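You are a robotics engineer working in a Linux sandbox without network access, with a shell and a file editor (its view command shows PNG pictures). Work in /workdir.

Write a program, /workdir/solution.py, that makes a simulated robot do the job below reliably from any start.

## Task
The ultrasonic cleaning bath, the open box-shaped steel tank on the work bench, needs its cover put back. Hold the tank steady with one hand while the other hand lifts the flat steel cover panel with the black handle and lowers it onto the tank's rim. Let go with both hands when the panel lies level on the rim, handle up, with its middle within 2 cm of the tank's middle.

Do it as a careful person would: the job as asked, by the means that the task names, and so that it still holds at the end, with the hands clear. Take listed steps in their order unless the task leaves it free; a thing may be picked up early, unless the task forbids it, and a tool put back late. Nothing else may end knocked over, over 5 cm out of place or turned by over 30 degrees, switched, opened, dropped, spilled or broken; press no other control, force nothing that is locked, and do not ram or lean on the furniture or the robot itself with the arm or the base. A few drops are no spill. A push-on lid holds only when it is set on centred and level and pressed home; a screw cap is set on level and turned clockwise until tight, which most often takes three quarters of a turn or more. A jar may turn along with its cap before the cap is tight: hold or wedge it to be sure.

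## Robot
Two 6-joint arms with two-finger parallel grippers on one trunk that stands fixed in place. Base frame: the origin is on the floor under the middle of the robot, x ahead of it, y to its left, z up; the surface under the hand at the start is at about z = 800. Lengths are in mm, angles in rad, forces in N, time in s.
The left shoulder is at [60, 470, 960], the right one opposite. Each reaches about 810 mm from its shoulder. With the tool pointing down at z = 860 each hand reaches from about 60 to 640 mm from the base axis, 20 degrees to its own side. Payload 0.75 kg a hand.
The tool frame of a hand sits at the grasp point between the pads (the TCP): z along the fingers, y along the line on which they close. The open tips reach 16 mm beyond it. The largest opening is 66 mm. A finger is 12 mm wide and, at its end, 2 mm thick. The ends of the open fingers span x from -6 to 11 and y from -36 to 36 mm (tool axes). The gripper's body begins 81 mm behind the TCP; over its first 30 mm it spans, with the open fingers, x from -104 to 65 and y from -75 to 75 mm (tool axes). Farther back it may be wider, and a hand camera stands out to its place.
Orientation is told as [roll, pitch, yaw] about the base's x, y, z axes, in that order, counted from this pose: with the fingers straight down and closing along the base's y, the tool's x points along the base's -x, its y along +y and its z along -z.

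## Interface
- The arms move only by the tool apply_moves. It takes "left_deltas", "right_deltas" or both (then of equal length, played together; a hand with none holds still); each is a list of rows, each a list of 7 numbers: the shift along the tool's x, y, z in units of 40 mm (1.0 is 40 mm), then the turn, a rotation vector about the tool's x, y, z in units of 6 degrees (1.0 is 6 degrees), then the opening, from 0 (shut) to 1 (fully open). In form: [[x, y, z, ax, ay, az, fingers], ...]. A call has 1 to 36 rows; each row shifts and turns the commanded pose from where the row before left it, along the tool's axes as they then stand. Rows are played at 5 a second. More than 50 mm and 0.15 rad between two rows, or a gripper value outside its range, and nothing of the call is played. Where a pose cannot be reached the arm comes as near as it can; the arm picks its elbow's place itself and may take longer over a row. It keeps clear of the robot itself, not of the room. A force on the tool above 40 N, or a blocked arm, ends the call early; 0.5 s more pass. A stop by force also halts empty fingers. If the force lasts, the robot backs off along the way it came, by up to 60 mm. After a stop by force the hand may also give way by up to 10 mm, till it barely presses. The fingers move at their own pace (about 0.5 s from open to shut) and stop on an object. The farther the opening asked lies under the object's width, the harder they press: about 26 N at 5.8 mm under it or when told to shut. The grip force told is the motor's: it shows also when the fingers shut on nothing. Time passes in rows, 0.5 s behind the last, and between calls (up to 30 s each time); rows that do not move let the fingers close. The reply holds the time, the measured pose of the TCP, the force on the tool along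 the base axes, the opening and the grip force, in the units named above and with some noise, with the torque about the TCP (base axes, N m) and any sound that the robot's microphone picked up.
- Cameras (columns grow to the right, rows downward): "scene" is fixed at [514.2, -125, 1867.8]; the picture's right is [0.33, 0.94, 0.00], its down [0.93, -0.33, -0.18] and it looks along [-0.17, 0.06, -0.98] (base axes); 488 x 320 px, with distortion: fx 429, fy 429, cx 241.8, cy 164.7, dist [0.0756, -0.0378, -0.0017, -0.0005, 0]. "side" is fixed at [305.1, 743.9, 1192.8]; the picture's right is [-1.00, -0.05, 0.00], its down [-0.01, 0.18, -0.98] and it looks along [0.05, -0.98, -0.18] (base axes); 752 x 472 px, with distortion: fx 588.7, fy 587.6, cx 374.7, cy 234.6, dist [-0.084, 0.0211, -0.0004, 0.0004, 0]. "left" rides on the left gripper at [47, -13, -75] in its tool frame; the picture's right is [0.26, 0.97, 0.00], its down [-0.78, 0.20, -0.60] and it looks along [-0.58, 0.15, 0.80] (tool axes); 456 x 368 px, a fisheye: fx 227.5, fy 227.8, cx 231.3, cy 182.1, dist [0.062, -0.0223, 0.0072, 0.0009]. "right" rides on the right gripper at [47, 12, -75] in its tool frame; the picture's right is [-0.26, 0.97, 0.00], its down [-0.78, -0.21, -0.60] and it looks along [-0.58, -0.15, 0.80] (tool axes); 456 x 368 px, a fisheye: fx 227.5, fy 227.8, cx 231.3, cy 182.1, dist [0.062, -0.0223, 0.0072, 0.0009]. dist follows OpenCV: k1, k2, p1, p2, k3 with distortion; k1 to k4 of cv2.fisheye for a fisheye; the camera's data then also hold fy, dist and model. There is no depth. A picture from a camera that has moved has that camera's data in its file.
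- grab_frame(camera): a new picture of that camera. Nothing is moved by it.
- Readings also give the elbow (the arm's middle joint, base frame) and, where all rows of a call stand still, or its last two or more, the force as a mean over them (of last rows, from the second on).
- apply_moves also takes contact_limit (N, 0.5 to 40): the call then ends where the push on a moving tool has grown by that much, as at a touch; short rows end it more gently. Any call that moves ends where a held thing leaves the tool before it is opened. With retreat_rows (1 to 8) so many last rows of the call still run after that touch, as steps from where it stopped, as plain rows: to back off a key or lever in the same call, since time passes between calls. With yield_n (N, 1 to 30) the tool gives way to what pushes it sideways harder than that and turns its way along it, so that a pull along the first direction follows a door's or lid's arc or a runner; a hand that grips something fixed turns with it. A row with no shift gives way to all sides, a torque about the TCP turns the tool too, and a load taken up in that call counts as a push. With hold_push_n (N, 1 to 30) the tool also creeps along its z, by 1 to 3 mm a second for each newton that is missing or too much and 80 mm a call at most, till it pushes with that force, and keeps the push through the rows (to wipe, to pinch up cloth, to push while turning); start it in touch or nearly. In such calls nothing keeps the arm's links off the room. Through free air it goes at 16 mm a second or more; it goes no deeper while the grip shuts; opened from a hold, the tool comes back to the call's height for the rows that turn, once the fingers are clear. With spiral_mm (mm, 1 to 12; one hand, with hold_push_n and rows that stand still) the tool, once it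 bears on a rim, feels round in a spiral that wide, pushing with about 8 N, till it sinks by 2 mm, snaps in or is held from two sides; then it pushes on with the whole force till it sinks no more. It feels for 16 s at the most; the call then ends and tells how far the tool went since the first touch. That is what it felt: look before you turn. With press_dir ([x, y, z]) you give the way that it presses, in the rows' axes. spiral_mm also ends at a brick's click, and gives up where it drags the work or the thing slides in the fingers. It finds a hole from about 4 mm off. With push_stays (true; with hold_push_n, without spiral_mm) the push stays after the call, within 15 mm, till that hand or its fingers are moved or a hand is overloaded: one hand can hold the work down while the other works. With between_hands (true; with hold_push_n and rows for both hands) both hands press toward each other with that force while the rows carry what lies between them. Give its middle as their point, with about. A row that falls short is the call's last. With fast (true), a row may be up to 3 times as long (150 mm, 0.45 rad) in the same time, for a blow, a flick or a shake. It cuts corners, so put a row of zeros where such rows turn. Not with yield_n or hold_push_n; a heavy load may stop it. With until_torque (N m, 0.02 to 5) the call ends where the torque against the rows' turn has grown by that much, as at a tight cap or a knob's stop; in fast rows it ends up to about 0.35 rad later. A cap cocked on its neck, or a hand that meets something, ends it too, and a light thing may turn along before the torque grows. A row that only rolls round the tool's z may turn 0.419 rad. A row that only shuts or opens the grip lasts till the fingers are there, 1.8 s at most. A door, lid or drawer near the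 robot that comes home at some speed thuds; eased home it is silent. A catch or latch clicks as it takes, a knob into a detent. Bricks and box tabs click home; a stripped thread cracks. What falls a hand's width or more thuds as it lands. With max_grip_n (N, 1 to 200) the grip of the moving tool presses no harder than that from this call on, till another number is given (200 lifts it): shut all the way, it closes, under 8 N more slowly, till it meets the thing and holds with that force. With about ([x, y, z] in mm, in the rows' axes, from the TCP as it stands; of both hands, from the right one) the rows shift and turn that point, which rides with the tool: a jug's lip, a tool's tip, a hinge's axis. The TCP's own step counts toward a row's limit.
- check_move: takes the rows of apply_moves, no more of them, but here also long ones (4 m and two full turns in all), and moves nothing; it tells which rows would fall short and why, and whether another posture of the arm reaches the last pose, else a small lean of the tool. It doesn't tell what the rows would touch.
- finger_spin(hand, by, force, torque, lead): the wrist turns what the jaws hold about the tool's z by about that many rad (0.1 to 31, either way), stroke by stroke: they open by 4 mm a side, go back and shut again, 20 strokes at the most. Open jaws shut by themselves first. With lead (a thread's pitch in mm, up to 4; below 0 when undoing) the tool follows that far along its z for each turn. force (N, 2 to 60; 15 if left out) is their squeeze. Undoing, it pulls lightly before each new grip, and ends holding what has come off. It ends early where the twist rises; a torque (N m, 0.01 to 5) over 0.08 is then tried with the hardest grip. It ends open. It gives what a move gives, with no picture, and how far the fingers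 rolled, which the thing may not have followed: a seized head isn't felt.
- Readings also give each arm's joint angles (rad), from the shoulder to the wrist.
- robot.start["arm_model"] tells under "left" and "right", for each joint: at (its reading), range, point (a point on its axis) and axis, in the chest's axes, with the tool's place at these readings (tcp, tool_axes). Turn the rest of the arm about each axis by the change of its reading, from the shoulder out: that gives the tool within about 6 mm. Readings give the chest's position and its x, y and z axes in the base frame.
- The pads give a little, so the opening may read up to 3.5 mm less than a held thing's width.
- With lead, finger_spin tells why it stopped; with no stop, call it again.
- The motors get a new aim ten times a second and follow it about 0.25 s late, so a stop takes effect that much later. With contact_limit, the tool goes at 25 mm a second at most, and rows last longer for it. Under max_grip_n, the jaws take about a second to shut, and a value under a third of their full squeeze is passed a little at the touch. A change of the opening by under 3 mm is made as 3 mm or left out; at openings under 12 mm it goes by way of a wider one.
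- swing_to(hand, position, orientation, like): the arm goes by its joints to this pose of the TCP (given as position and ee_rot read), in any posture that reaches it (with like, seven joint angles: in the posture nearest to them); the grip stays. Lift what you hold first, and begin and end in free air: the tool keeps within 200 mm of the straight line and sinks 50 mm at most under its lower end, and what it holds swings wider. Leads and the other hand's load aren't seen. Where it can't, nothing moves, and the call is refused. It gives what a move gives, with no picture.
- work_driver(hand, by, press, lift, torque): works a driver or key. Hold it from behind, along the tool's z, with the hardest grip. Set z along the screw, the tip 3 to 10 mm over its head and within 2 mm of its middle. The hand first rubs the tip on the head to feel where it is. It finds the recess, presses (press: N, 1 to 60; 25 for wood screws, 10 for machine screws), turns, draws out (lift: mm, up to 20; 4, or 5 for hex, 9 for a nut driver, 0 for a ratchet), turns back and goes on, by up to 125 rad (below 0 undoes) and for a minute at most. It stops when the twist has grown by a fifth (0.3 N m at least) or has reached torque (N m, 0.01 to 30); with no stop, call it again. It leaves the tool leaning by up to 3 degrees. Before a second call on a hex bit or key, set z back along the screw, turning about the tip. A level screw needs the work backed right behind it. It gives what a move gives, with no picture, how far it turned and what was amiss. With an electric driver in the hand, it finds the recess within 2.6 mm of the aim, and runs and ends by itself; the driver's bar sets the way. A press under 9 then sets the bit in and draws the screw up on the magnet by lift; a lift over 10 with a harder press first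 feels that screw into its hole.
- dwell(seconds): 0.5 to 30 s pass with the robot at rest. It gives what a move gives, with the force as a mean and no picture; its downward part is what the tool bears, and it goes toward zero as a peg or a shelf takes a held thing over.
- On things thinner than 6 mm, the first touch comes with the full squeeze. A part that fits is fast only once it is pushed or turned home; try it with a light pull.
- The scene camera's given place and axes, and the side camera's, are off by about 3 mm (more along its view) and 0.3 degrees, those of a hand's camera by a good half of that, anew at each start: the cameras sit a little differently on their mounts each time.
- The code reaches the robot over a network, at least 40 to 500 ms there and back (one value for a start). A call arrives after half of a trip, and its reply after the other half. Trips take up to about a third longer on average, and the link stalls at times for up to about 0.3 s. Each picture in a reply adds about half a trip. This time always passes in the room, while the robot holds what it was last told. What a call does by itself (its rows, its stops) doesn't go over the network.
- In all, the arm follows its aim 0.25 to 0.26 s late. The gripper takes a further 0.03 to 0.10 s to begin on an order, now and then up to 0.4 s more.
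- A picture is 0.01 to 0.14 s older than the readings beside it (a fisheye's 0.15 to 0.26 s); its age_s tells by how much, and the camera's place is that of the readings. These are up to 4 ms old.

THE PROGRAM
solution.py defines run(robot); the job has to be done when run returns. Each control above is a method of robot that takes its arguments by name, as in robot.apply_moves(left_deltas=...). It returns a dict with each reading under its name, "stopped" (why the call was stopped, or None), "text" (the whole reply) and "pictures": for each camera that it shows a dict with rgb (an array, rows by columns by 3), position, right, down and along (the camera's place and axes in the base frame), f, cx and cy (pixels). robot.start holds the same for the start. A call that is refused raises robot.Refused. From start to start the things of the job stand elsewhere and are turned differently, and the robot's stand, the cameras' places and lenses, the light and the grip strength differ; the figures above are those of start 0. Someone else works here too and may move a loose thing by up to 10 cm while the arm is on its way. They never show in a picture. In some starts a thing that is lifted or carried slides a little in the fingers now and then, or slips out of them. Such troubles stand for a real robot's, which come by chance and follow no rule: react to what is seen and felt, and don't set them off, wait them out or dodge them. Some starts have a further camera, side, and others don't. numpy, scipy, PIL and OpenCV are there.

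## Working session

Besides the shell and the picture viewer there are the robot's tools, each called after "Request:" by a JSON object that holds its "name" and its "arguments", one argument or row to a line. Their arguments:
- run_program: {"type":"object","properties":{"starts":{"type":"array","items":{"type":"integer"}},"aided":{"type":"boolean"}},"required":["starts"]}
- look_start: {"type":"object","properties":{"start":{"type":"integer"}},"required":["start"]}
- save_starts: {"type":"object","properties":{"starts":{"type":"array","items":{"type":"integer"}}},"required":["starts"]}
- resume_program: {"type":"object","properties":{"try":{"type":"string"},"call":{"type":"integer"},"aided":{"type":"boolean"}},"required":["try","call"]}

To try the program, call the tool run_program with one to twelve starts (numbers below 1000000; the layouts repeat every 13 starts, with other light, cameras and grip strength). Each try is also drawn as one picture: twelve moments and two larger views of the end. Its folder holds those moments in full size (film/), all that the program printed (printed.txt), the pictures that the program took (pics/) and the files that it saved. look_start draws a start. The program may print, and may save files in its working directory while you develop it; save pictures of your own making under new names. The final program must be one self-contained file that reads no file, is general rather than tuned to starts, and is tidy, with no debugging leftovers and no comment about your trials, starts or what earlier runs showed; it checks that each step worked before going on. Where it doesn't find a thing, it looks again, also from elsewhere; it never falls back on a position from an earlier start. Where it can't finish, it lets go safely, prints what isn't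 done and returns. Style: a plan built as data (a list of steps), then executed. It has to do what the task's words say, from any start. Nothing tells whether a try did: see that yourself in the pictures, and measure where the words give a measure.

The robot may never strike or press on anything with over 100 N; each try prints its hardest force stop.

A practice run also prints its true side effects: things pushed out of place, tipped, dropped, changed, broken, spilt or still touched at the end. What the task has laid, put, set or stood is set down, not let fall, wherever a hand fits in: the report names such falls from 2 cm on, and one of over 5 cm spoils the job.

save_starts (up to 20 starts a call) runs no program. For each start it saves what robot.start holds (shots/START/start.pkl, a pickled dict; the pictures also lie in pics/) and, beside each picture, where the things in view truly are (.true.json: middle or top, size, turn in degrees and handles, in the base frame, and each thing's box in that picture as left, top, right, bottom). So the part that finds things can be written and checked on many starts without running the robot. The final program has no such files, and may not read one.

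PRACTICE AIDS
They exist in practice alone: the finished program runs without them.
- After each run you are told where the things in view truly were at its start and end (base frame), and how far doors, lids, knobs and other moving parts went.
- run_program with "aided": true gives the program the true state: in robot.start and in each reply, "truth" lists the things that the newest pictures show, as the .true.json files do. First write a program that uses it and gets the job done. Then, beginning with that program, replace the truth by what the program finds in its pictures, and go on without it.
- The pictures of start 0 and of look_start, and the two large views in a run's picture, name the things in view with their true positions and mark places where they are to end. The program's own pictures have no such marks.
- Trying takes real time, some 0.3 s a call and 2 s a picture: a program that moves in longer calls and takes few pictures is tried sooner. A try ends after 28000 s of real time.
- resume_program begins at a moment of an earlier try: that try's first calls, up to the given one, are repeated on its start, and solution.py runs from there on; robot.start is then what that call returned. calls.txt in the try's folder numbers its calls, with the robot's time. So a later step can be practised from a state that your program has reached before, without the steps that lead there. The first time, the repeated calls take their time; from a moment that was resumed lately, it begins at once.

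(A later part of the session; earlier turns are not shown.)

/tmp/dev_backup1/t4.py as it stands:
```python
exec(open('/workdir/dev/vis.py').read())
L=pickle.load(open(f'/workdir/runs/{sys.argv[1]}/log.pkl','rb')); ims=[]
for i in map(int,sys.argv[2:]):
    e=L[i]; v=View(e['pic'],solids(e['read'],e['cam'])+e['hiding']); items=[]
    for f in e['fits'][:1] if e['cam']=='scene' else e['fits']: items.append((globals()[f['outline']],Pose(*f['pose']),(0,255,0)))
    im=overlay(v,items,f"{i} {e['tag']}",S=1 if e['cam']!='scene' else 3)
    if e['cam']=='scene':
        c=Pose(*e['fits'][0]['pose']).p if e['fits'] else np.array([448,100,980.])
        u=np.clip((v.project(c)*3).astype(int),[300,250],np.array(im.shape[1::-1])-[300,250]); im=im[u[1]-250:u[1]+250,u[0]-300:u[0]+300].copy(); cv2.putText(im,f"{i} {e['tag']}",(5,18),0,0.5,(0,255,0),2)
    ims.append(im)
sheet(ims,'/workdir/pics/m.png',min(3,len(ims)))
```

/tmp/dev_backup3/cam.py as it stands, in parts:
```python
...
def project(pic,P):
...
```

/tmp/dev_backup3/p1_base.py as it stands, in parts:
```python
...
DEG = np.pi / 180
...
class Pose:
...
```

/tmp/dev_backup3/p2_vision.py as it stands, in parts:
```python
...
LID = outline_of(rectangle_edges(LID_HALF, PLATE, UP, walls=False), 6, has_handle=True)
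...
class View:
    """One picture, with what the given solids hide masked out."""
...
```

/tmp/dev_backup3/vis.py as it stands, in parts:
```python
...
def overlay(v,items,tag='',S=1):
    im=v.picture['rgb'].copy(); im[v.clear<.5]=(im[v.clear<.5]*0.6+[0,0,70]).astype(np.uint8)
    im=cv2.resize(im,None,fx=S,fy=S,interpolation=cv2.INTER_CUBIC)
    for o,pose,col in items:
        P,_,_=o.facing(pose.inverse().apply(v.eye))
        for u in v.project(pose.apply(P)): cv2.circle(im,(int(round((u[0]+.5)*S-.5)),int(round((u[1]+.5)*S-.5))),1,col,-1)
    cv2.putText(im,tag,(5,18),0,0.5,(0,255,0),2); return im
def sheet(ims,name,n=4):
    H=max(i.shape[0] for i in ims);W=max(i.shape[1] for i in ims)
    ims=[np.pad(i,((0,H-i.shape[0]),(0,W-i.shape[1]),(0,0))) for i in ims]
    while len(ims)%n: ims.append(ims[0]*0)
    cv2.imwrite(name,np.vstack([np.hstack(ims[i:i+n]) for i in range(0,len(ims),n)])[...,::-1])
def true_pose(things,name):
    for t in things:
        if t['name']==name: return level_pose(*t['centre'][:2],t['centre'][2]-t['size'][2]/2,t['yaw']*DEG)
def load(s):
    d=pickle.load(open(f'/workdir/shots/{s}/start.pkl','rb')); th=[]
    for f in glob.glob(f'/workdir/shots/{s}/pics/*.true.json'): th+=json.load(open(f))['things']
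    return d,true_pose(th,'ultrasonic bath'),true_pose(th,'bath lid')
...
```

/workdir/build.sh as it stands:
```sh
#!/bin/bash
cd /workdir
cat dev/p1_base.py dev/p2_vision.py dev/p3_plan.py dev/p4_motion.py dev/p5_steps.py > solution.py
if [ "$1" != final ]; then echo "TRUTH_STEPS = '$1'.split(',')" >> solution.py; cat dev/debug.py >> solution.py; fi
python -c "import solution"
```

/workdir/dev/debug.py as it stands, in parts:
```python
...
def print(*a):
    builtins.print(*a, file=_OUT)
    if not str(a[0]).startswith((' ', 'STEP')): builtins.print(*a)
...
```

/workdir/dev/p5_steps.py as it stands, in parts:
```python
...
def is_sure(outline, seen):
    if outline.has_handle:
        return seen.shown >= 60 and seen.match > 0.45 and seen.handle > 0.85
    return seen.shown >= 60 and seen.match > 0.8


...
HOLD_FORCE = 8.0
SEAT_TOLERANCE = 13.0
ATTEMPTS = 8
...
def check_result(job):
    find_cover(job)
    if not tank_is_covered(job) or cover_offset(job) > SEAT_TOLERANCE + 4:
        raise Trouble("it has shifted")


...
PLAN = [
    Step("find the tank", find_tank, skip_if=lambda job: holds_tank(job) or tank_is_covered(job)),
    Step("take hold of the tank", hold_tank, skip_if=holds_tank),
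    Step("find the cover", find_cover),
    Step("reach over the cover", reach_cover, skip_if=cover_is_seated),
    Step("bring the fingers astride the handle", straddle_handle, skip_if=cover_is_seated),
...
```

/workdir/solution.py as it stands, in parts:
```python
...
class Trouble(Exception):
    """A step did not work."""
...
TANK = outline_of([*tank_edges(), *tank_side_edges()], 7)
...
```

```bash
cd /workdir && for s in 0 10 2; do echo == $s; awk '/^STEP/{st=$2} /^    fit/ && (st=="find_cover"||st=="check_cover"||st=="find_tank"||st=="check_result") {print st, $0}' runs/019_start$s/trace.txt | awk '{m=0;h=0; for(i=1;i<=NF;i++){if($i~/^m[0-9]/)m=substr($i,2); if($i~/^h[0-9]/)h=substr($i,2)}; if(($5=="RIM"&&m>0.7)||(h>0.8&&m>0.4))print}' | cut -c1-150 | head -16; done; cat dev/t4.py | head -20
```

```text
== 0
find_tank     fit 1 right RIM p[445.6 100.2 798.1] y89.6 up[-0.  -0.1] d[ 2.6  0.2 -1.9] m0.97 n65 h0.00 M59
find_tank     fit 1 right RIM p[583.8  66.7 804.8] y90.1 up[ 0.5 -1.1] d[-6.2  2.7  4.8] m0.70 n133 h0.00 M85
find_tank     fit 1 right RIM p[592.8 -32.4 795.3] y87.2 up[0.1 1.3] d[ 5.8 -6.4 -4.7] m0.71 n156 h0.00 M98
find_cover     fit 5 right LID p[ 356.8 -296.   798.6] y87.3 up[ 0.4 -0.2] d[ 0.8  0.  -1.4] m1.00 n192 h1.00 M168
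find_cover     fit 5 right LID p[ 356.7 -296.6  798.7] y87.6 up[ 0.2 -1.4] d[ 0.7 14.4 -1.3] m1.00 n192 h1.00 M168
find_cover     fit 5 right LID p[ 356.7 -298.1  799.4] y87.9 up[-0.4 -4. ] d[ 3.7 39.9 -0.6] m0.99 n192 h0.96 M164
find_cover     fit 5 right LID p[ 356.8 -295.1  798.7] y87.0 up[0.5 1.1] d[  0.8 -14.1  -1.3] m0.99 n192 h0.96 M165
check_cover     fit 14 right LID p[445.1  26.6 981.2] y89.9 up[-2.1 -0.1] d[ 2.1 -1.4  1.2] m0.88 n135 h0.97 M114
check_cover     fit 14 right LID p[ 659.5  181.5 1025.3] y36.2 up[-2.8 -4.7] d[-17.5  66.5  45.3] m0.52 n71 h0.98 M29
check_cover     fit 14 right LID p[ 652.7  175.9 1041.6] y36.1 up[-4.3 -6. ] d[-9.3 69.9 61.6] m0.60 n55 h0.94 M32
find_cover     fit 16 right LID p[446.   26.6 979.3] y89.3 up[-0.9 -0.6] d[ 3.  -1.4 -0.7] m0.85 n146 h0.94 M119
find_cover     fit 16 right LID p[676.5 116.3 983.2] y30.0 up[-0.1 -0.3] d[-0.5  1.3  3.2] m0.53 n202 h0.91 M25
find_cover     fit 16 right LID p[ 682.7  196.7 1014.7] y32.6 up[-3.2 -2. ] d[17.7  6.7 34.7] m0.51 n86 h0.92 M30
check_cover     fit 25 right LID p[676.1 119.5 983.1] y30.0 up[ 0.1 -0.7] d[-0.9  1.5  3.1] m0.54 n207 h1.00 M28
check_cover     fit 25 right LID p[ 648.   176.9 1031.2] y36.8 up[-4.  -4.6] d[-14.   67.9  51.2] m0.49 n77 h0.95 M27
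find_cover     fit 27 right LID p[ 658.9  183.1 1027.6] y36.9 up[-3.4 -4.3] d[-18.1  68.1  47.6] m0.57 n73 h0.96 M31
== 10
find_tank     fit 1 right RIM p[522.9  81.8 801.2] y88.1 up[-0.9  0.9] d[-1.1 -3.2  1.2] m0.75 n96 h0.00 M66
find_tank     fit 2 scene RIM p[502.6  99.5 800.3] y89.9 up[-0. -0.] d[-0.4 -0.5  0.3] m1.00 n156 h0.00 M144
find_tank     fit 2 scene RIM p[501.7  99.5 801.3] y89.9 up[ 0.2 -0. ] d[25.7 -0.5  1.3] m1.00 n156 h0.00 M135
find_tank     fit 2 scene RIM p[502.7 101.  800. ] y89.9 up[-0.  -0.2] d[ -0.3 -26.   -0. ] m0.99 n156 h0.00 M134
find_tank     fit 2 scene RIM p[502.7  98.3 800. ] y89.8 up[-0.   0.2] d[-0.3 25.3  0. ] m1.00 n156 h0.00 M135
find_cover     fit 8 right LID p[ 426.4 -190.8  809.4] y9.4 up[-0.8  0.5] d[-1.6  3.2  9.4] m0.94 n193 h0.98 M151
find_cover     fit 8 right LID p[ 426.3 -190.9  808.8] y9.6 up[-1.8  0.7] d[13.3  3.1  8.8] m0.94 n193 h0.99 M152
find_cover     fit 8 right LID p[ 426.4 -192.   802.4] y9.0 up[1.7 0.7] d[-16.6  -1.    2.4] m0.80 n193 h0.99 M132
find_cover     fit 8 right LID p[ 426.7 -191.6  806.3] y10.2 up[-3.   0.5] d[28.7  5.4  6.3] m0.97 n193 h0.99 M157
check_cover     fit 17 right LID p[531.    6.4 981.8] y87.3 up[-0.9  0.2] d[-2.  -0.6  1.8] m0.74 n187 h0.98 M135
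check_cover     fit 17 right LID p[530.9   6.5 982.2] y86.8 up[-1.1  0.7] d[ -5.1 -15.5   2.2] m0.73 n187 h0.96 M132
find_cover     fit 19 right LID p[531.1   5.7 982.5] y87.4 up[-1.   0.4] d[-1.9 -1.3  2.5] m0.73 n188 h0.98 M135
find_cover     fit 19 right LID p[532.8   7.2 979.9] y89.5 up[ 0.5 -0.2] d[-15.2   0.2  -0.1] m0.64 n188 h1.00 M123
find_cover     fit 19 right LID p[530.8   5.7 983.3] y87.0 up[-1.5  0.9] d[ -5.2 -16.3   3.3] m0.76 n188 h0.96 M137
check_cover     fit 28 right LID p[526.1  92.1 978.1] y90.2 up[-2.7  1.7] d[ 2.1 -1.9 -1.9] m0.93 n151 h0.94 M135
check_cover     fit 28 right LID p[524.7  90.9 979.6] y89.8 up[-3.6  2.3] d[ 9.7 11.9 -0.4] m0.94 n151 h0.94 M135
== 2
find_tank     fit 1 right RIM p[453.3  40.1 798. ] y88.3 up[ 0.5 -0.3] d[ 1.3  0.1 -2. ] m0.88 n92 h0.00 M73
find_tank     fit 1 right RIM p[597.6  12.6 802.5] y87.9 up[-0.4  0.7] d[-1.4 -3.4  2.5] m0.74 n152 h0.00 M101
find_tank     fit 1 right RIM p[452.   13.5 799.2] y88.5 up[ 0.4 -0.3] d[-0.  -2.5 -0.8] m0.71 n102 h0.00 M62
find_cover     fit 5 right LID p[ 487.6 -270.5  791.9] y168.3 up[0.4 0.1] d[ 8.6  1.5 -8.1] m0.96 n178 h0.93 M142
find_cover     fit 5 right LID p[ 484.1 -270.2  792.9] y168.5 up[-0.8  0.6] d[20.1 -1.2 -7.1] m0.84 n178 h0.96 M123
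find_cover     fit 5 right LID p[ 487.3 -270.7  793.5] y168.5 up[ 1.1 -0.1] d[-6.7  4.3 -6.5] m0.95 n178 h0.92 M142
find_cover     fit 5 right LID p[ 486.5 -271.   795.8] y168.7 up[ 2.1 -0.3] d[-31.5   7.   -4.2] m0.93 n178 h0.90 M137
check_cover     fit 16 right LID p[459.7  38.1 971.9] y88.0 up[-1.4  1.6] d[ 7.7  1.1 -8.1] m0.77 n147 h0.93 M103
check_cover     fit 16 right LID p[677.2  54.6 983.1] y24.1 up[-0.9  0.4] d[3.2 2.6 3.1] m0.59 n201 h1.00 M36
check_cover     fit 16 right LID p[449.6  35.1 982.5] y91.9 up[-1.  -0.8] d[ 0.6 13.1  2.5] m0.70 n134 h0.90 M87
check_result     fit 18 right LID p[457.9  39.2 974.2] y88.4 up[-0.5  0.8] d[ 5.9  2.2 -5.8] m0.79 n129 h0.93 M101
check_result     fit 18 right LID p[ 649.2  226.7 1053.2] y37.6 up[-3.2 -8.4] d[-27.8  93.7  73.2] m0.82 n40 h1.00 M37
exec(open('/workdir/dev/vis.py').read())
ims=[]; RAW='raw' in sys.argv
for a in sys.argv[1:]:
  if ':' not in a: continue
  run,idx=a.split(':'); L=pickle.load(open(glob.glob(f'/workdir/runs/{run}/log.pkl')[0],'rb'))
  for i in map(int,idx.split(',')):
    e=L[i]; v=View(e['pic'],solids(e['read'],e['cam'])); items=[]
    best=max(e['fits'],key=lambda f:f['merit'],default=None)
    if best and not RAW: items.append((globals()[best['outline']],Pose(*best['pose']),(0,255,0)))
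    if RAW: v.clear[:]=1
    im=overlay(v,items,f"{i} {e['tag']}",S=1 if e['cam']!='scene' or 'full' in sys.argv else 2)
    if e['cam']=='scene' and 'full' not in sys.argv:
        c=Pose(*best['pose']).p if best else np.array([448,100,980.])
        u=np.clip((v.project(c)*2).astype(int),[228,184],np.array(im.shape[1::-1])-[228,184]); im=im[u[1]-184:u[1]+184,u[0]-228:u[0]+228].copy(); cv2.putText(im,f"{i} {e['tag']}",(5,18),0,0.5,(0,255,0),2)
    ims.append(im)
sheet(ims,'/workdir/pics/m.png',min(3,len(ims)))
```

```bash
cd /workdir && cat > dev/t18.py <<'E'
exec(open('/workdir/dev/vis.py').read())
T=[];F=[]
for f in sorted(glob.glob('runs/01[2-9]_start*/log.pkl')+glob.glob('runs/02*_start*/log.pkl')):
    for i,e in enumerate(pickle.load(open(f,'rb'))):
        if not e['tag'].startswith(('find','check')) or not e['truth']: continue
        for name,o in(('bath lid','LID'),('ultrasonic bath','RIM')):
            t=true_pose(e['truth'],name); fits=[x for x in e['fits'] if x['outline']==o]
            if not fits or t is None: continue
            good=[x for x in fits if np.linalg.norm((x['pose'][0]-t.p))<(25 if e['cam']=='scene' else 45)]
            bad=[x for x in fits if not any(x is g for g in good)]
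            row=lambda x:(o,e['cam'],f.split('/')[1],i,round(x['match'],2),x['shown'],round(x['handle'],2),round(x['merit']))
            if good: T.append(row(max(good,key=lambda x:x['merit'])))
            else: print('no good',o,f,i,e['cam'])
            F+=[row(x) for x in bad if np.isfinite(x['merit'])]
S=[r for r in T if r[0]=='LID' and r[1]=='scene']; print(len(S))
for k in(4,6,7): print('true lid low',k,[r[2:] for r in sorted(S,key=lambda r:r[k])[:4]])
S=[r for r in T if r[0]=='RIM' and r[1]=='scene']
for k in(4,7): print('true rim low',k,[r[2:] for r in sorted(S,key=lambda r:r[k])[:3]])
print('false lid',[r[1:] for r in sorted([r for r in F if r[0]=='LID' and r[6]>0.55],key=lambda r:-r[7])[:8]])
print('false rim',[r[1:] for r in sorted([r for r in F if r[0]=='RIM'],key=lambda r:-r[4])[:5]])
E
python dev/t18.py
```

```text
no good RIM runs/019_start0/log.pkl 0 right
no good LID runs/019_start0/log.pkl 13 right
no good LID runs/019_start0/log.pkl 15 right
no good LID runs/019_start0/log.pkl 24 right
no good LID runs/019_start0/log.pkl 25 right
no good LID runs/019_start0/log.pkl 26 right
no good LID runs/019_start0/log.pkl 27 right
no good LID runs/019_start0/log.pkl 28 right
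no good LID runs/019_start0/log.pkl 29 right
no good LID runs/019_start0/log.pkl 30 right
no good LID runs/019_start0/log.pkl 31 right
no good LID runs/019_start0/log.pkl 32 right
no good LID runs/019_start0/log.pkl 33 right
no good LID runs/019_start0/log.pkl 34 right
no good LID runs/019_start0/log.pkl 35 right
no good LID runs/019_start0/log.pkl 36 right
no good LID runs/019_start0/log.pkl 37 right
no good RIM runs/019_start10/log.pkl 0 right
no good LID runs/019_start10/log.pkl 16 right
no good LID runs/019_start10/log.pkl 18 right
no good LID runs/019_start10/log.pkl 27 right
no good LID runs/019_start10/log.pkl 29 right
no good RIM runs/019_start2/log.pkl 0 right
no good LID runs/019_start2/log.pkl 15 right
no good LID runs/019_start2/log.pkl 17 right
120
true lid low 4 [('013_start40', 17, np.float64(0.65), 214, np.float64(1.0), 119), ('012_start11', 27, np.float64(0.68), 214, np.float64(1.0), 129), ('012_start9', 26, np.float64(0.68), 214, np.float64(1.0), 127), ('012_start9', 25, np.float64(0.69), 196, np.float64(0.99), 118)]
true lid low 6 [('014_start42', 15, np.float64(0.91), 214, np.float64(0.9), 160), ('014_start42', 16, np.float64(0.91), 214, np.float64(0.9), 159), ('012_start23', 26, np.float64(0.93), 205, np.float64(0.91), 160), ('012_start33', 15, np.float64(0.93), 214, np.float64(0.91), 167)]
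true lid low 7 [('018_start549', 32, np.float64(0.74), 174, np.float64(0.97), 113), ('013_start40', 16, np.float64(0.69), 195, np.float64(1.0), 114), ('018_start549', 33, np.float64(0.72), 182, np.float64(0.97), 116), ('012_start9', 25, np.float64(0.69), 196, np.float64(0.99), 118)]
true rim low 4 [('012_start23', 0, np.float64(0.93), 156, np.float64(0.0), 140), ('014_start43', 0, np.float64(0.94), 156, np.float64(0.0), 142), ('013_start36', 0, np.float64(0.95), 156, np.float64(0.0), 144)]
true rim low 7 [('018_start549', 0, np.float64(0.95), 126, np.float64(0.0), 115), ('018_start510', 0, np.float64(0.99), 134, np.float64(0.0), 125), ('018_start543', 0, np.float64(0.97), 134, np.float64(0.0), 125)]
false lid [('scene', '012_start11', 15, np.float64(0.7), 203, np.float64(1.0), 127), ('scene', '012_start11', 16, np.float64(0.7), 204, np.float64(1.0), 127), ('scene', '014_start43', 17, np.float64(0.58), 214, np.float64(0.91), 99), ('scene', '018_start543', 25, np.float64(0.56), 184, np.float64(0.95), 98), ('scene', '013_start39', 25, np.float64(0.66), 209, np.float64(0.81), 97), ('scene', '013_start34', 23, np.float64(0.54), 208, np.float64(0.93), 94), ('scene', '013_start36', 33, np.float64(0.6), 214, np.float64(0.58), 91), ('scene', '013_start39', 26, np.float64(0.62), 214, np.float64(0.81), 91)]
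false rim [('scene', '012_start9', 0, np.float64(0.87), 156, np.float64(0.0), 121), ('scene', '018_start525', 0, np.float64(0.84), 156, np.float64(0.0), 114), ('scene', '013_start34', 0, np.float64(0.83), 156, np.float64(0.0), 122), ('scene', '014_start45', 0, np.float64(0.81), 156, np.float64(0.0), 117), ('scene', '013_start36', 0, np.float64(0.78), 156, np.float64(0.0), 114)]
```

```bash
cd /workdir && cat > dev/t19.py <<'E'
exec(open('/workdir/dev/vis.py').read())
rows=[]
for f in sorted(glob.glob('runs/01[2-8]_start*/log.pkl')+glob.glob('runs/02*_start*/log.pkl')):
    off=None
    for i,e in enumerate(pickle.load(open(f,'rb'))):
        if e['cam']!='scene' or not e['truth']: continue
        R=[x for x in e['fits'] if x['outline']=='RIM']; L=[x for x in e['fits'] if x['outline']=='LID']
        if R and off is None: off=max(R,key=lambda x:x['merit'])['pose'][0]-true_pose(e['truth'],'ultrasonic bath').p
        t=true_pose(e['truth'],'bath lid')
        if not L or not e['tag'].startswith(('find','check')) or t is None or t.p[2]<900: continue
        err=lambda x:np.linalg.norm((x['pose'][0]-t.p-off)[:2])+abs(x['pose'][0][2]-t.p[2])*(abs(x['pose'][0][2]-t.p[2])>50)
        b=max(L,key=lambda x:x['merit']); rivals=[x['merit'] for x in L if err(x)>9]
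        rows.append((round(err(b),1),round(b['merit']-max(rivals,default=0)),f.split('/')[1],i,round(b['merit'])))
print(len(rows)); print([r for r in sorted(rows,key=lambda r:-r[0])[:6]]); print([r for r in sorted(rows,key=lambda r:r[1])[:8]])
E
python dev/t19.py | sed 's/np.float64//g'; grep -A12 "STEP check_cover" runs/012_start11/trace.txt | head -8 | cut -c1-150
```

```text
88
[((6.6), 63, '018_start549', 32, 113), ((6.6), 67, '018_start549', 33, 116), ((6.0), 90, '018_start510', 31, 120), ((5.8), 95, '014_start42', 26, 126), ((5.8), 90, '018_start510', 32, 123), ((4.1), 145, '012_start23', 27, 169)]
[((2.9), 8, '012_start33', 25, 119), ((1.2), 22, '012_start33', 26, 139), ((2.6), 28, '018_start543', 25, 127), ((0.4), 31, '013_start37', 16, 130), ((0.4), 37, '012_start11', 26, 127), ((3.6), 38, '013_start34', 23, 132), ((1.0), 39, '013_start39', 25, 135), ((0.3), 40, '012_start9', 26, 127)]
STEP check_cover
    look 15 scene TRUE lid [458.0, 124.0, 996.0] y-87 t0 z980  tank [448.0, 150.0, 890.0] y90 t0 z800
    fit 15 scene LID p[463.1 129.9 980.1] y93.0 up[ 0. -0.] d[-0.9 -0.1  0.1] m0.98 n204 h1.00 M169
    fit 15 scene LID p[463.2 128.6 980.6] y92.9 up[ 0. -0.] d[-0.8 13.6  0.6] m0.96 n204 h1.00 M164
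    fit 15 scene LID p[461.8 156.4 979.8] y93.1 up[ 0. -0.] d[ 0.8 -0.6 -0.2] m0.70 n203 h1.00 M127
    fit 15 scene LID p[464.6 100.5 979.9] y92.9 up[0. 0.] d[ 0.6  0.5 -0.1] m0.68 n206 h0.96 M119
Could not confirm that the cover is seated: it lies askew, 30 mm off the tank's middle.
STEP withdraw_right
```

```bash
cd /workdir && python - <<'E'
exec(open('/workdir/dev/vis.py').read())
L=pickle.load(open('runs/012_start33/log.pkl','rb')); e=L[25]
print(true_pose(e['truth'],'bath lid').p)
for x in e['fits']:
    if x['merit']>60: print(x['pose'][0],round(Pose(*x['pose']).yaw/DEG,1),round(x['match'],2),round(x['handle'],2),round(x['merit']))
ims=[]
for run,i in (('012_start33',25),('018_start549',32),('014_start42',26)):
    e=pickle.load(open(f'runs/{run}/log.pkl','rb'))[i]; v=View(e['pic'],[]); b=max(e['fits'],key=lambda x:x['merit']); P=Pose(*b['pose'])
    u=(v.project(P.p)*3).astype(int); im=np.pad(overlay(v,[(LID,P,(0,255,0))],'',S=3),((240,240),(240,240),(0,0))); ims.append(im[u[1]:u[1]+480,u[0]:u[0]+480])
sheet(ims,'pics/m.png',3)
E
```

```text
[493.  105.  980.5]
[491.5  95.8 979.3] 90.6 0.71 0.95 119
[491.6  88.3 979.3] 90.7 0.66 0.88 111
```

View /workdir/pics/m.png

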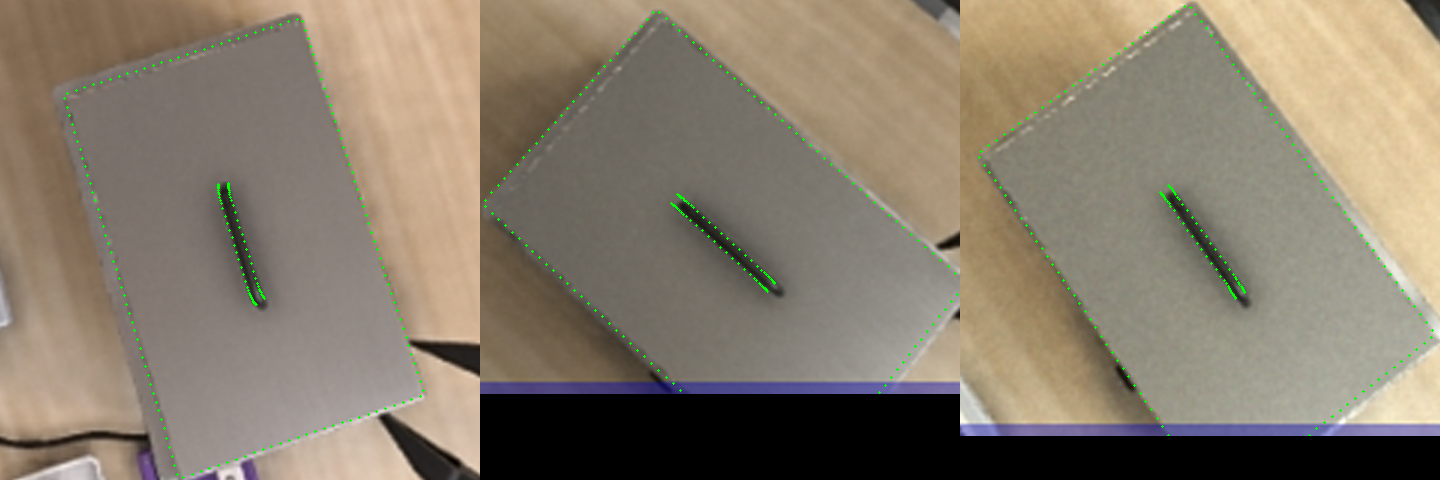

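```bash
cd /workdir && python - <<'E'
p='dev/p5_steps.py'; s=open(p).read()
s=s.replace('''    if outline.has_handle:
        return seen.shown >= 60 and seen.match > 0.45 and seen.handle > 0.85
    return seen.shown >= 60 and seen.match > 0.8
''','''    if outline.has_handle:
        return seen.merit > 65 and seen.match > 0.45 and seen.handle > 0.75
    return seen.merit > 50 and seen.match > 0.8
''')
s=s.replace("SEAT_TOLERANCE = 13.0","SEAT_TOLERANCE = 11.0").replace("SEAT_TOLERANCE + 4","SEAT_TOLERANCE + 5")
open(p,'w').write(s)
E
./build.sh none; cat >> solution.py <<'E'

_see = see_from_hand
_N = {'tank': 0}
def see_from_hand(arm, outline, *a, **k):
    if outline is TANK:
        _N['tank'] += 1
        if _N['tank'] in (1, 3): raise Trouble('FORCED')
    return _see(arm, outline, *a, **k)
_DONE = set()
def _once(f):
    def g(job):
        f(job)
        if f.__name__ not in _DONE:
            _DONE.add(f.__name__); raise Trouble('FORCED')
    g.__name__ = f.__name__
    return g
for i, s in enumerate(PLAN):
    if s.action.__name__ in ('raise_cover', 'carry_cover', 'grip_handle'): PLAN[i] = s._replace(action=_once(s.action))
E
```

```text
(no output)
```

Request:
{"name": "run_program", "arguments": {
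  "starts": [12,3,5],
  "aided": true
}}

```text
start 12: the program ran to its end; ended at 407 s after 241 calls; force stops 0; side effects: none; picture: runs/020_start12/film.png
truly, at the start (base frame, mm): ultrasonic bath middle [448.0, 100.0, 890.0], turned 90.0 degrees; bath lid middle [360.0, -302.0, 816.0], turned -71.0 degrees; ultrasonic bath timer knob middle [544.0, 134.0, 832.0], turned to 0.0 degrees (shut 0.0, open 270.0); air duster trigger key middle [300.0, -500.0, 969.0], slid to -0.0 (shut 0.0, open 2.0); macro pad d key middle [516.0, 273.0, 820.0], slid to -0.0 (shut 0.0, open 4.0); air duster middle [343.0, -500.0, 883.0], turned 90.0 degrees
truly, at the end (base frame, mm): ultrasonic bath middle [449.0, 99.0, 890.0], turned 90.0 degrees; bath lid middle [445.0, 96.0, 996.0], turned 90.0 degrees; air duster trigger key middle [300.0, -500.0, 969.0], slid to -0.0 (shut 0.0, open 2.0); air duster middle [343.0, -500.0, 883.0], turned 90.0 degrees; macro pad c key middle [516.0, 297.0, 820.0], slid to -0.0 (shut 0.0, open 4.0); macro pad d key middle [516.0, 273.0, 820.0], slid to -0.0 (shut 0.0, open 4.0); macro pad b key middle [516.0, 321.0, 820.0], slid to -0.0 (shut 0.0, open 4.0); macro pad a key middle [516.0, 345.0, 820.0], slid to -0.0 (shut 0.0, open 4.0); macro pad power switch middle [519.0, 248.0, 818.0], turned to -0.0 degrees (shut 0.0, open 24.0); macro pad middle [540.0, 300.0, 810.0], turned -90.0 degrees; ultrasonic bath timer knob middle [546.0, 132.0, 832.0], turned to 0.0 degrees (shut 0.0, open 270.0); key switch middle [650.0, 290.0, 810.0], turned -90.0 degrees; key switch middle [650.0, 250.0, 810.0], turned -90.0 degrees; key switch middle [650.0, 330.0, 810.0], turned -90.0 degrees; switch tray middle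 [650.0, 290.0, 806.0], turned -90.0 degrees
truly, parts that move: ultrasonic bath timer knob turns from 0 (shut) to 270 (open) degrees: 0 at the start, 0 to 0 on the way, 0 at the end; air duster trigger key slides from 0 (shut) to 2 (open) mm: -0 at the start, -0 to -0 on the way, -0 at the end; macro pad d key slides from 0 (shut) to 4 (open) mm: -0 at the start, -0 to -0 on the way, -0 at the end; battery tester test key slides from 0 (shut) to 2 (open) mm: -0 at the start, -0 to -0 on the way, -0 at the end; macro pad c key slides from 0 (shut) to 4 (open) mm: -0 at the start, -0 to -0 on the way, -0 at the end; macro pad b key slides from 0 (shut) to 4 (open) mm: -0 at the start, -0 to -0 on the way, -0 at the end; macro pad power switch turns from 0 (shut) to 24 (open) degrees: -0 at the start, -0 to -0 on the way, -0 at the end; macro pad a key slides from 0 (shut) to 4 (open) mm: -0 at the start, -0 to -0 on the way, -0 at the end
Could not take hold of the tank: FORCED.
Could not take hold of the tank: FORCED.
Could not grip the handle: FORCED.
Could not raise the cover above the rim: FORCED.
Could not carry the cover to the tank: FORCED.
Done: the cover lies on the rim, 6 mm from the tank's middle.

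start 3: the program ran to its end; ended at 446 s after 256 calls; force stops 0; side effects: none; picture: runs/020_start3/film.png
truly, at the start (base frame, mm): ultrasonic bath middle [448.0, 150.0, 890.0], turned 90.0 degrees; bath lid middle [397.0, -91.0, 816.0], turned -3.0 degrees; air duster trigger key middle [300.0, -450.0, 969.0], slid to -0.0 (shut 0.0, open 2.0); macro pad middle [540.0, 350.0, 810.0], turned -90.0 degrees; air duster middle [342.0, -450.0, 883.0], turned 90.0 degrees
truly, at the end (base frame, mm): ultrasonic bath middle [449.0, 148.0, 890.0], turned 90.0 degrees; bath lid middle [451.0, 153.0, 996.0], turned 90.0 degrees; air duster trigger key middle [300.0, -450.0, 969.0], slid to -0.0 (shut 0.0, open 2.0); air duster middle [342.0, -450.0, 883.0], turned 90.0 degrees; macro pad c key middle [516.0, 347.0, 820.0], slid to -0.0 (shut 0.0, open 4.0); macro pad d key middle [516.0, 323.0, 820.0], slid to -0.0 (shut 0.0, open 4.0); macro pad b key middle [516.0, 371.0, 820.0], slid to -0.0 (shut 0.0, open 4.0); macro pad a key middle [516.0, 395.0, 820.0], slid to -0.0 (shut 0.0, open 4.0); macro pad power switch middle [519.0, 298.0, 818.0], turned to -0.0 degrees (shut 0.0, open 24.0); macro pad middle [540.0, 350.0, 810.0], turned -90.0 degrees; key switch middle [650.0, 340.0, 810.0], turned -90.0 degrees; key switch middle [650.0, 300.0, 810.0], turned -90.0 degrees; key switch middle [650.0, 380.0, 810.0], turned -90.0 degrees; switch tray middle [650.0, 340.0, 806.0], turned -90.0 degrees
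truly, parts that move: air duster trigger key slides from 0 (shut) to 2 (open) mm: -0 at the start, -0 to -0 on the way, -0 at the end; macro pad c key slides from 0 (shut) to 4 (open) mm: -0 at the start, -0 to -0 on the way, -0 at the end; macro pad d key slides from 0 (shut) to 4 (open) mm: -0 at the start, -0 to -0 on the way, -0 at the end; macro pad b key slides from 0 (shut) to 4 (open) mm: -0 at the start, -0 to -0 on the way, -0 at the end; macro pad a key slides from 0 (shut) to 4 (open) mm: -0 at the start, -0 to -0 on the way, -0 at the end; macro pad power switch turns from 0 (shut) to 24 (open) degrees: -0 at the start, -0 to -0 on the way, -0 at the end; battery tester test key slides from 0 (shut) to 2 (open) mm: -0 at the start, -0 to -0 on the way, -0 at the end; label printer print key slides from 0 (shut) to 2 (open) mm: -0 at the start, -0 to -0 on the way, -0 at the end
Could not take hold of the tank: FORCED.
Could not take hold of the tank: FORCED.
Could not grip the handle: FORCED.
Could not raise the cover above the rim: FORCED.
Could not carry the cover to the tank: FORCED.
Done: the cover lies on the rim, 6 mm from the tank's middle.

start 5: the program ran to its end; ended at 326 s after 239 calls; force stops 0; side effects: none; picture: runs/020_start5/film.png
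truly, at the start (base frame, mm): ultrasonic bath middle [448.0, 50.0, 890.0], turned 90.0 degrees; bath lid middle [332.0, -221.0, 816.0], turned -5.0 degrees; air duster trigger key middle [300.0, -550.0, 969.0], slid to -0.0 (shut 0.0, open 2.0); macro pad b key middle [516.0, 271.0, 820.0], slid to -0.0 (shut 0.0, open 4.0); macro pad a key middle [516.0, 295.0, 820.0], slid to -0.0 (shut 0.0, open 4.0); macro pad middle [540.0, 250.0, 810.0], turned -90.0 degrees; air duster middle [342.0, -550.0, 883.0], turned 90.0 degrees; badge blank middle [520.0, -420.0, 803.0], turned -90.0 degrees
truly, at the end (base frame, mm): ultrasonic bath middle [449.0, 48.0, 890.0], turned 90.0 degrees; bath lid middle [447.0, 51.0, 996.0], turned 89.0 degrees; air duster trigger key middle [300.0, -550.0, 969.0], slid to -0.0 (shut 0.0, open 2.0); air duster middle [342.0, -550.0, 883.0], turned 90.0 degrees; macro pad d key middle [516.0, 223.0, 820.0], slid to -0.0 (shut 0.0, open 4.0); macro pad c key middle [516.0, 247.0, 820.0], slid to -0.0 (shut 0.0, open 4.0); macro pad b key middle [516.0, 271.0, 820.0], slid to -0.0 (shut 0.0, open 4.0); macro pad a key middle [516.0, 295.0, 820.0], slid to -0.0 (shut 0.0, open 4.0); macro pad power switch middle [519.0, 198.0, 818.0], turned to -0.0 degrees (shut 0.0, open 24.0); macro pad middle [540.0, 250.0, 810.0], turned -90.0 degrees; battery tester test key middle [528.0, 382.0, 822.0], slid to -0.0 (shut 0.0, open 2.0); battery tester middle [550.0, 400.0, 814.0], turned -90.0 degrees; key switch middle [650.0, 240.0, 810.0], turned -90.0 degrees; key switch middle [650.0, 200.0, 810.0], turned -90.0 degrees; key switch middle [650.0, 280.0, 810.0], turned -90.0 degrees; switch tray middle [650.0, 240.0, 806.0], turned -90.0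 degrees
truly, parts that move: air duster trigger key slides from 0 (shut) to 2 (open) mm: -0 at the start, -0 to -0 on the way, -0 at the end; macro pad b key slides from 0 (shut) to 4 (open) mm: -0 at the start, -0 to -0 on the way, -0 at the end; macro pad a key slides from 0 (shut) to 4 (open) mm: -0 at the start, -0 to -0 on the way, -0 at the end; battery tester test key slides from 0 (shut) to 2 (open) mm: -0 at the start, -0 to -0 on the way, -0 at the end; macro pad c key slides from 0 (shut) to 4 (open) mm: -0 at the start, -0 to -0 on the way, -0 at the end; macro pad d key slides from 0 (shut) to 4 (open) mm: -0 at the start, -0 to -0 on the way, -0 at the end; macro pad power switch turns from 0 (shut) to 24 (open) degrees: -0 at the start, -0 to -0 on the way, -0 at the end; label printer print key slides from 0 (shut) to 2 (open) mm: -0 at the start, -0 to -0 on the way, -0 at the end
Could not take hold of the tank: FORCED.
Could not take hold of the tank: FORCED.
Could not grip the handle: FORCED.
Could not raise the cover above the rim: FORCED.
Could not carry the cover to the tank: FORCED.
Done: the cover lies on the rim, 2 mm from the tank's middle.
```

```bash
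cd /workdir && grep -H "|3[3-9]|\||4[0-9]|" runs/01[2-8]*/trace.txt runs/020*/trace.txt | awk -F'[|]' '{print $2, $1}' | sort -rn | cut -c1-150 | head -8; ./build.sh final; awk 'length>120 {print FILENAME": "FNR": "length}' dev/p*.py; python -m pyflakes solution.py 2>&1 | head; python - <<'E'
import re,ast
s=open('/workdir/solution.py').read()
t=ast.parse(s)
names=[n.name for n in ast.walk(t) if isinstance(n,(ast.FunctionDef,ast.ClassDef))]+[x.id for n in t.body if isinstance(n,ast.Assign) for tg in n.targets for x in ast.walk(tg) if isinstance(x,ast.Name)]
print([n for n in names if len(re.findall(r'\b'+n+r'\b',s))<2])
print(len(s.splitlines()))
E
```

```text
37 runs/013_start39/trace.txt:  centre_cov r t150 n2 p[ 449.7  104.1 1036.9] lag[ 2.   0.5 16.8] [ 1.6 -1.1 -0.4] F[-20.6 -28.9 -10.5] 
37 runs/013_start39/trace.txt:  centre_cov r t148 n10 p[ 449.4  103.5 1060.4] lag[-2.2  1.2 17. ] [ 1.6 -0.8  0.1] F[-19.3 -28.3 -12.8] 
36 runs/012_start10/trace.txt:  centre_cov r t148 n3 p[ 486.    92.1 1036.5] lag[-4.9 -3.  45.4] [ 3.6 -2.3  0. ] F[24.4 26.1  1.6] 
35 runs/018_start543/trace.txt:  centre_cov r t175 n10 p[ 485.9  101.  1028.7] lag[-0.5  2.  16.4] [ 1.5 -0.8  0.1] F[-21.9 -25.9  -8. ] 
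35 runs/014_start46/trace.txt:  centre_cov r t163 n2 p[ 478.2  103.7 1023.8] lag[-1.   2.2 18.7] [ 1.8 -1.1  0.3] F[-21.7 -25.8  -7.5] 
35 runs/013_start41/trace.txt:  centre_cov r t116 n4 p[ 438.3   26.9 1032.9] lag[-4.7 -2.  37.2] [ 2.5 -2.1 -0.2] F[22.8 25.2  6.1] 
35 runs/013_start39/trace.txt:  withdraw_r r t179 n4 p[ 436.8  106.9 1044.2] lag[-5.  -1.5 35.6] [ 2.7 -1.6 -0. ] F[20.2 27.2  6.6] 
34 runs/020_start3/trace.txt:  centre_cov r t394 n12 p[ 440.6  148.6 1025.8] lag[-1.3  2.  18.8] [ 1.7 -0.6  0.1] F[-19.1 -26.6  -8.7] 
dev/p2_vision.py: 122: 127
dev/p2_vision.py: 274: 122
dev/p3_plan.py: 35: 123
dev/p3_plan.py: 123: 123
python3.13: No module named pyflakes
['__matmul__']
1224
```

View /workdir/runs/018_start531/film.png

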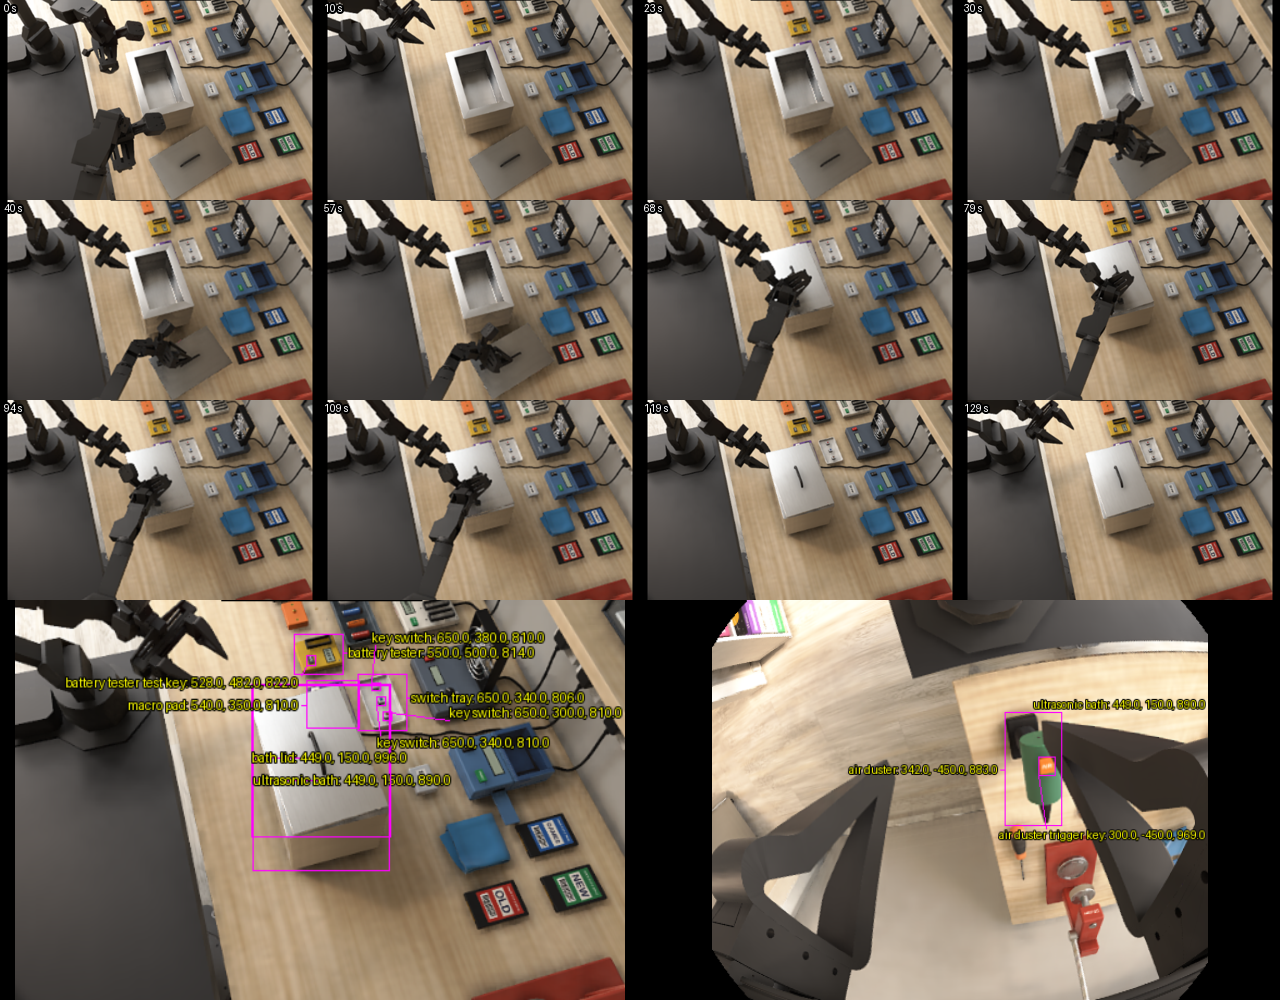

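```bash
cd /workdir && ls && cat build.sh && wc -l solution.py dev/p*.py && awk 'length > 120 {print FILENAME": "FNR": "length}' dev/p*.py solution.py
```

```text
build.sh
dev
pics
runs
shots
solution.py
start0
summ.py
trace.txt
#!/bin/bash
cd /workdir
cat dev/p1_base.py dev/p2_vision.py dev/p3_plan.py dev/p4_motion.py dev/p5_steps.py > solution.py
if [ "$1" != final ]; then echo "TRUTH_STEPS = '$1'.split(',')" >> solution.py; cat dev/debug.py >> solution.py; fi
python -c "import solution"
  1224 solution.py
   144 dev/p1_base.py
   317 dev/p2_vision.py
   165 dev/p3_plan.py
   168 dev/p4_motion.py
   430 dev/p5_steps.py
  2448 total
dev/p2_vision.py: 122: 127
dev/p2_vision.py: 274: 122
dev/p3_plan.py: 35: 123
dev/p3_plan.py: 123: 123
solution.py: 266: 127
solution.py: 418: 122
solution.py: 496: 123
solution.py: 584: 123
```

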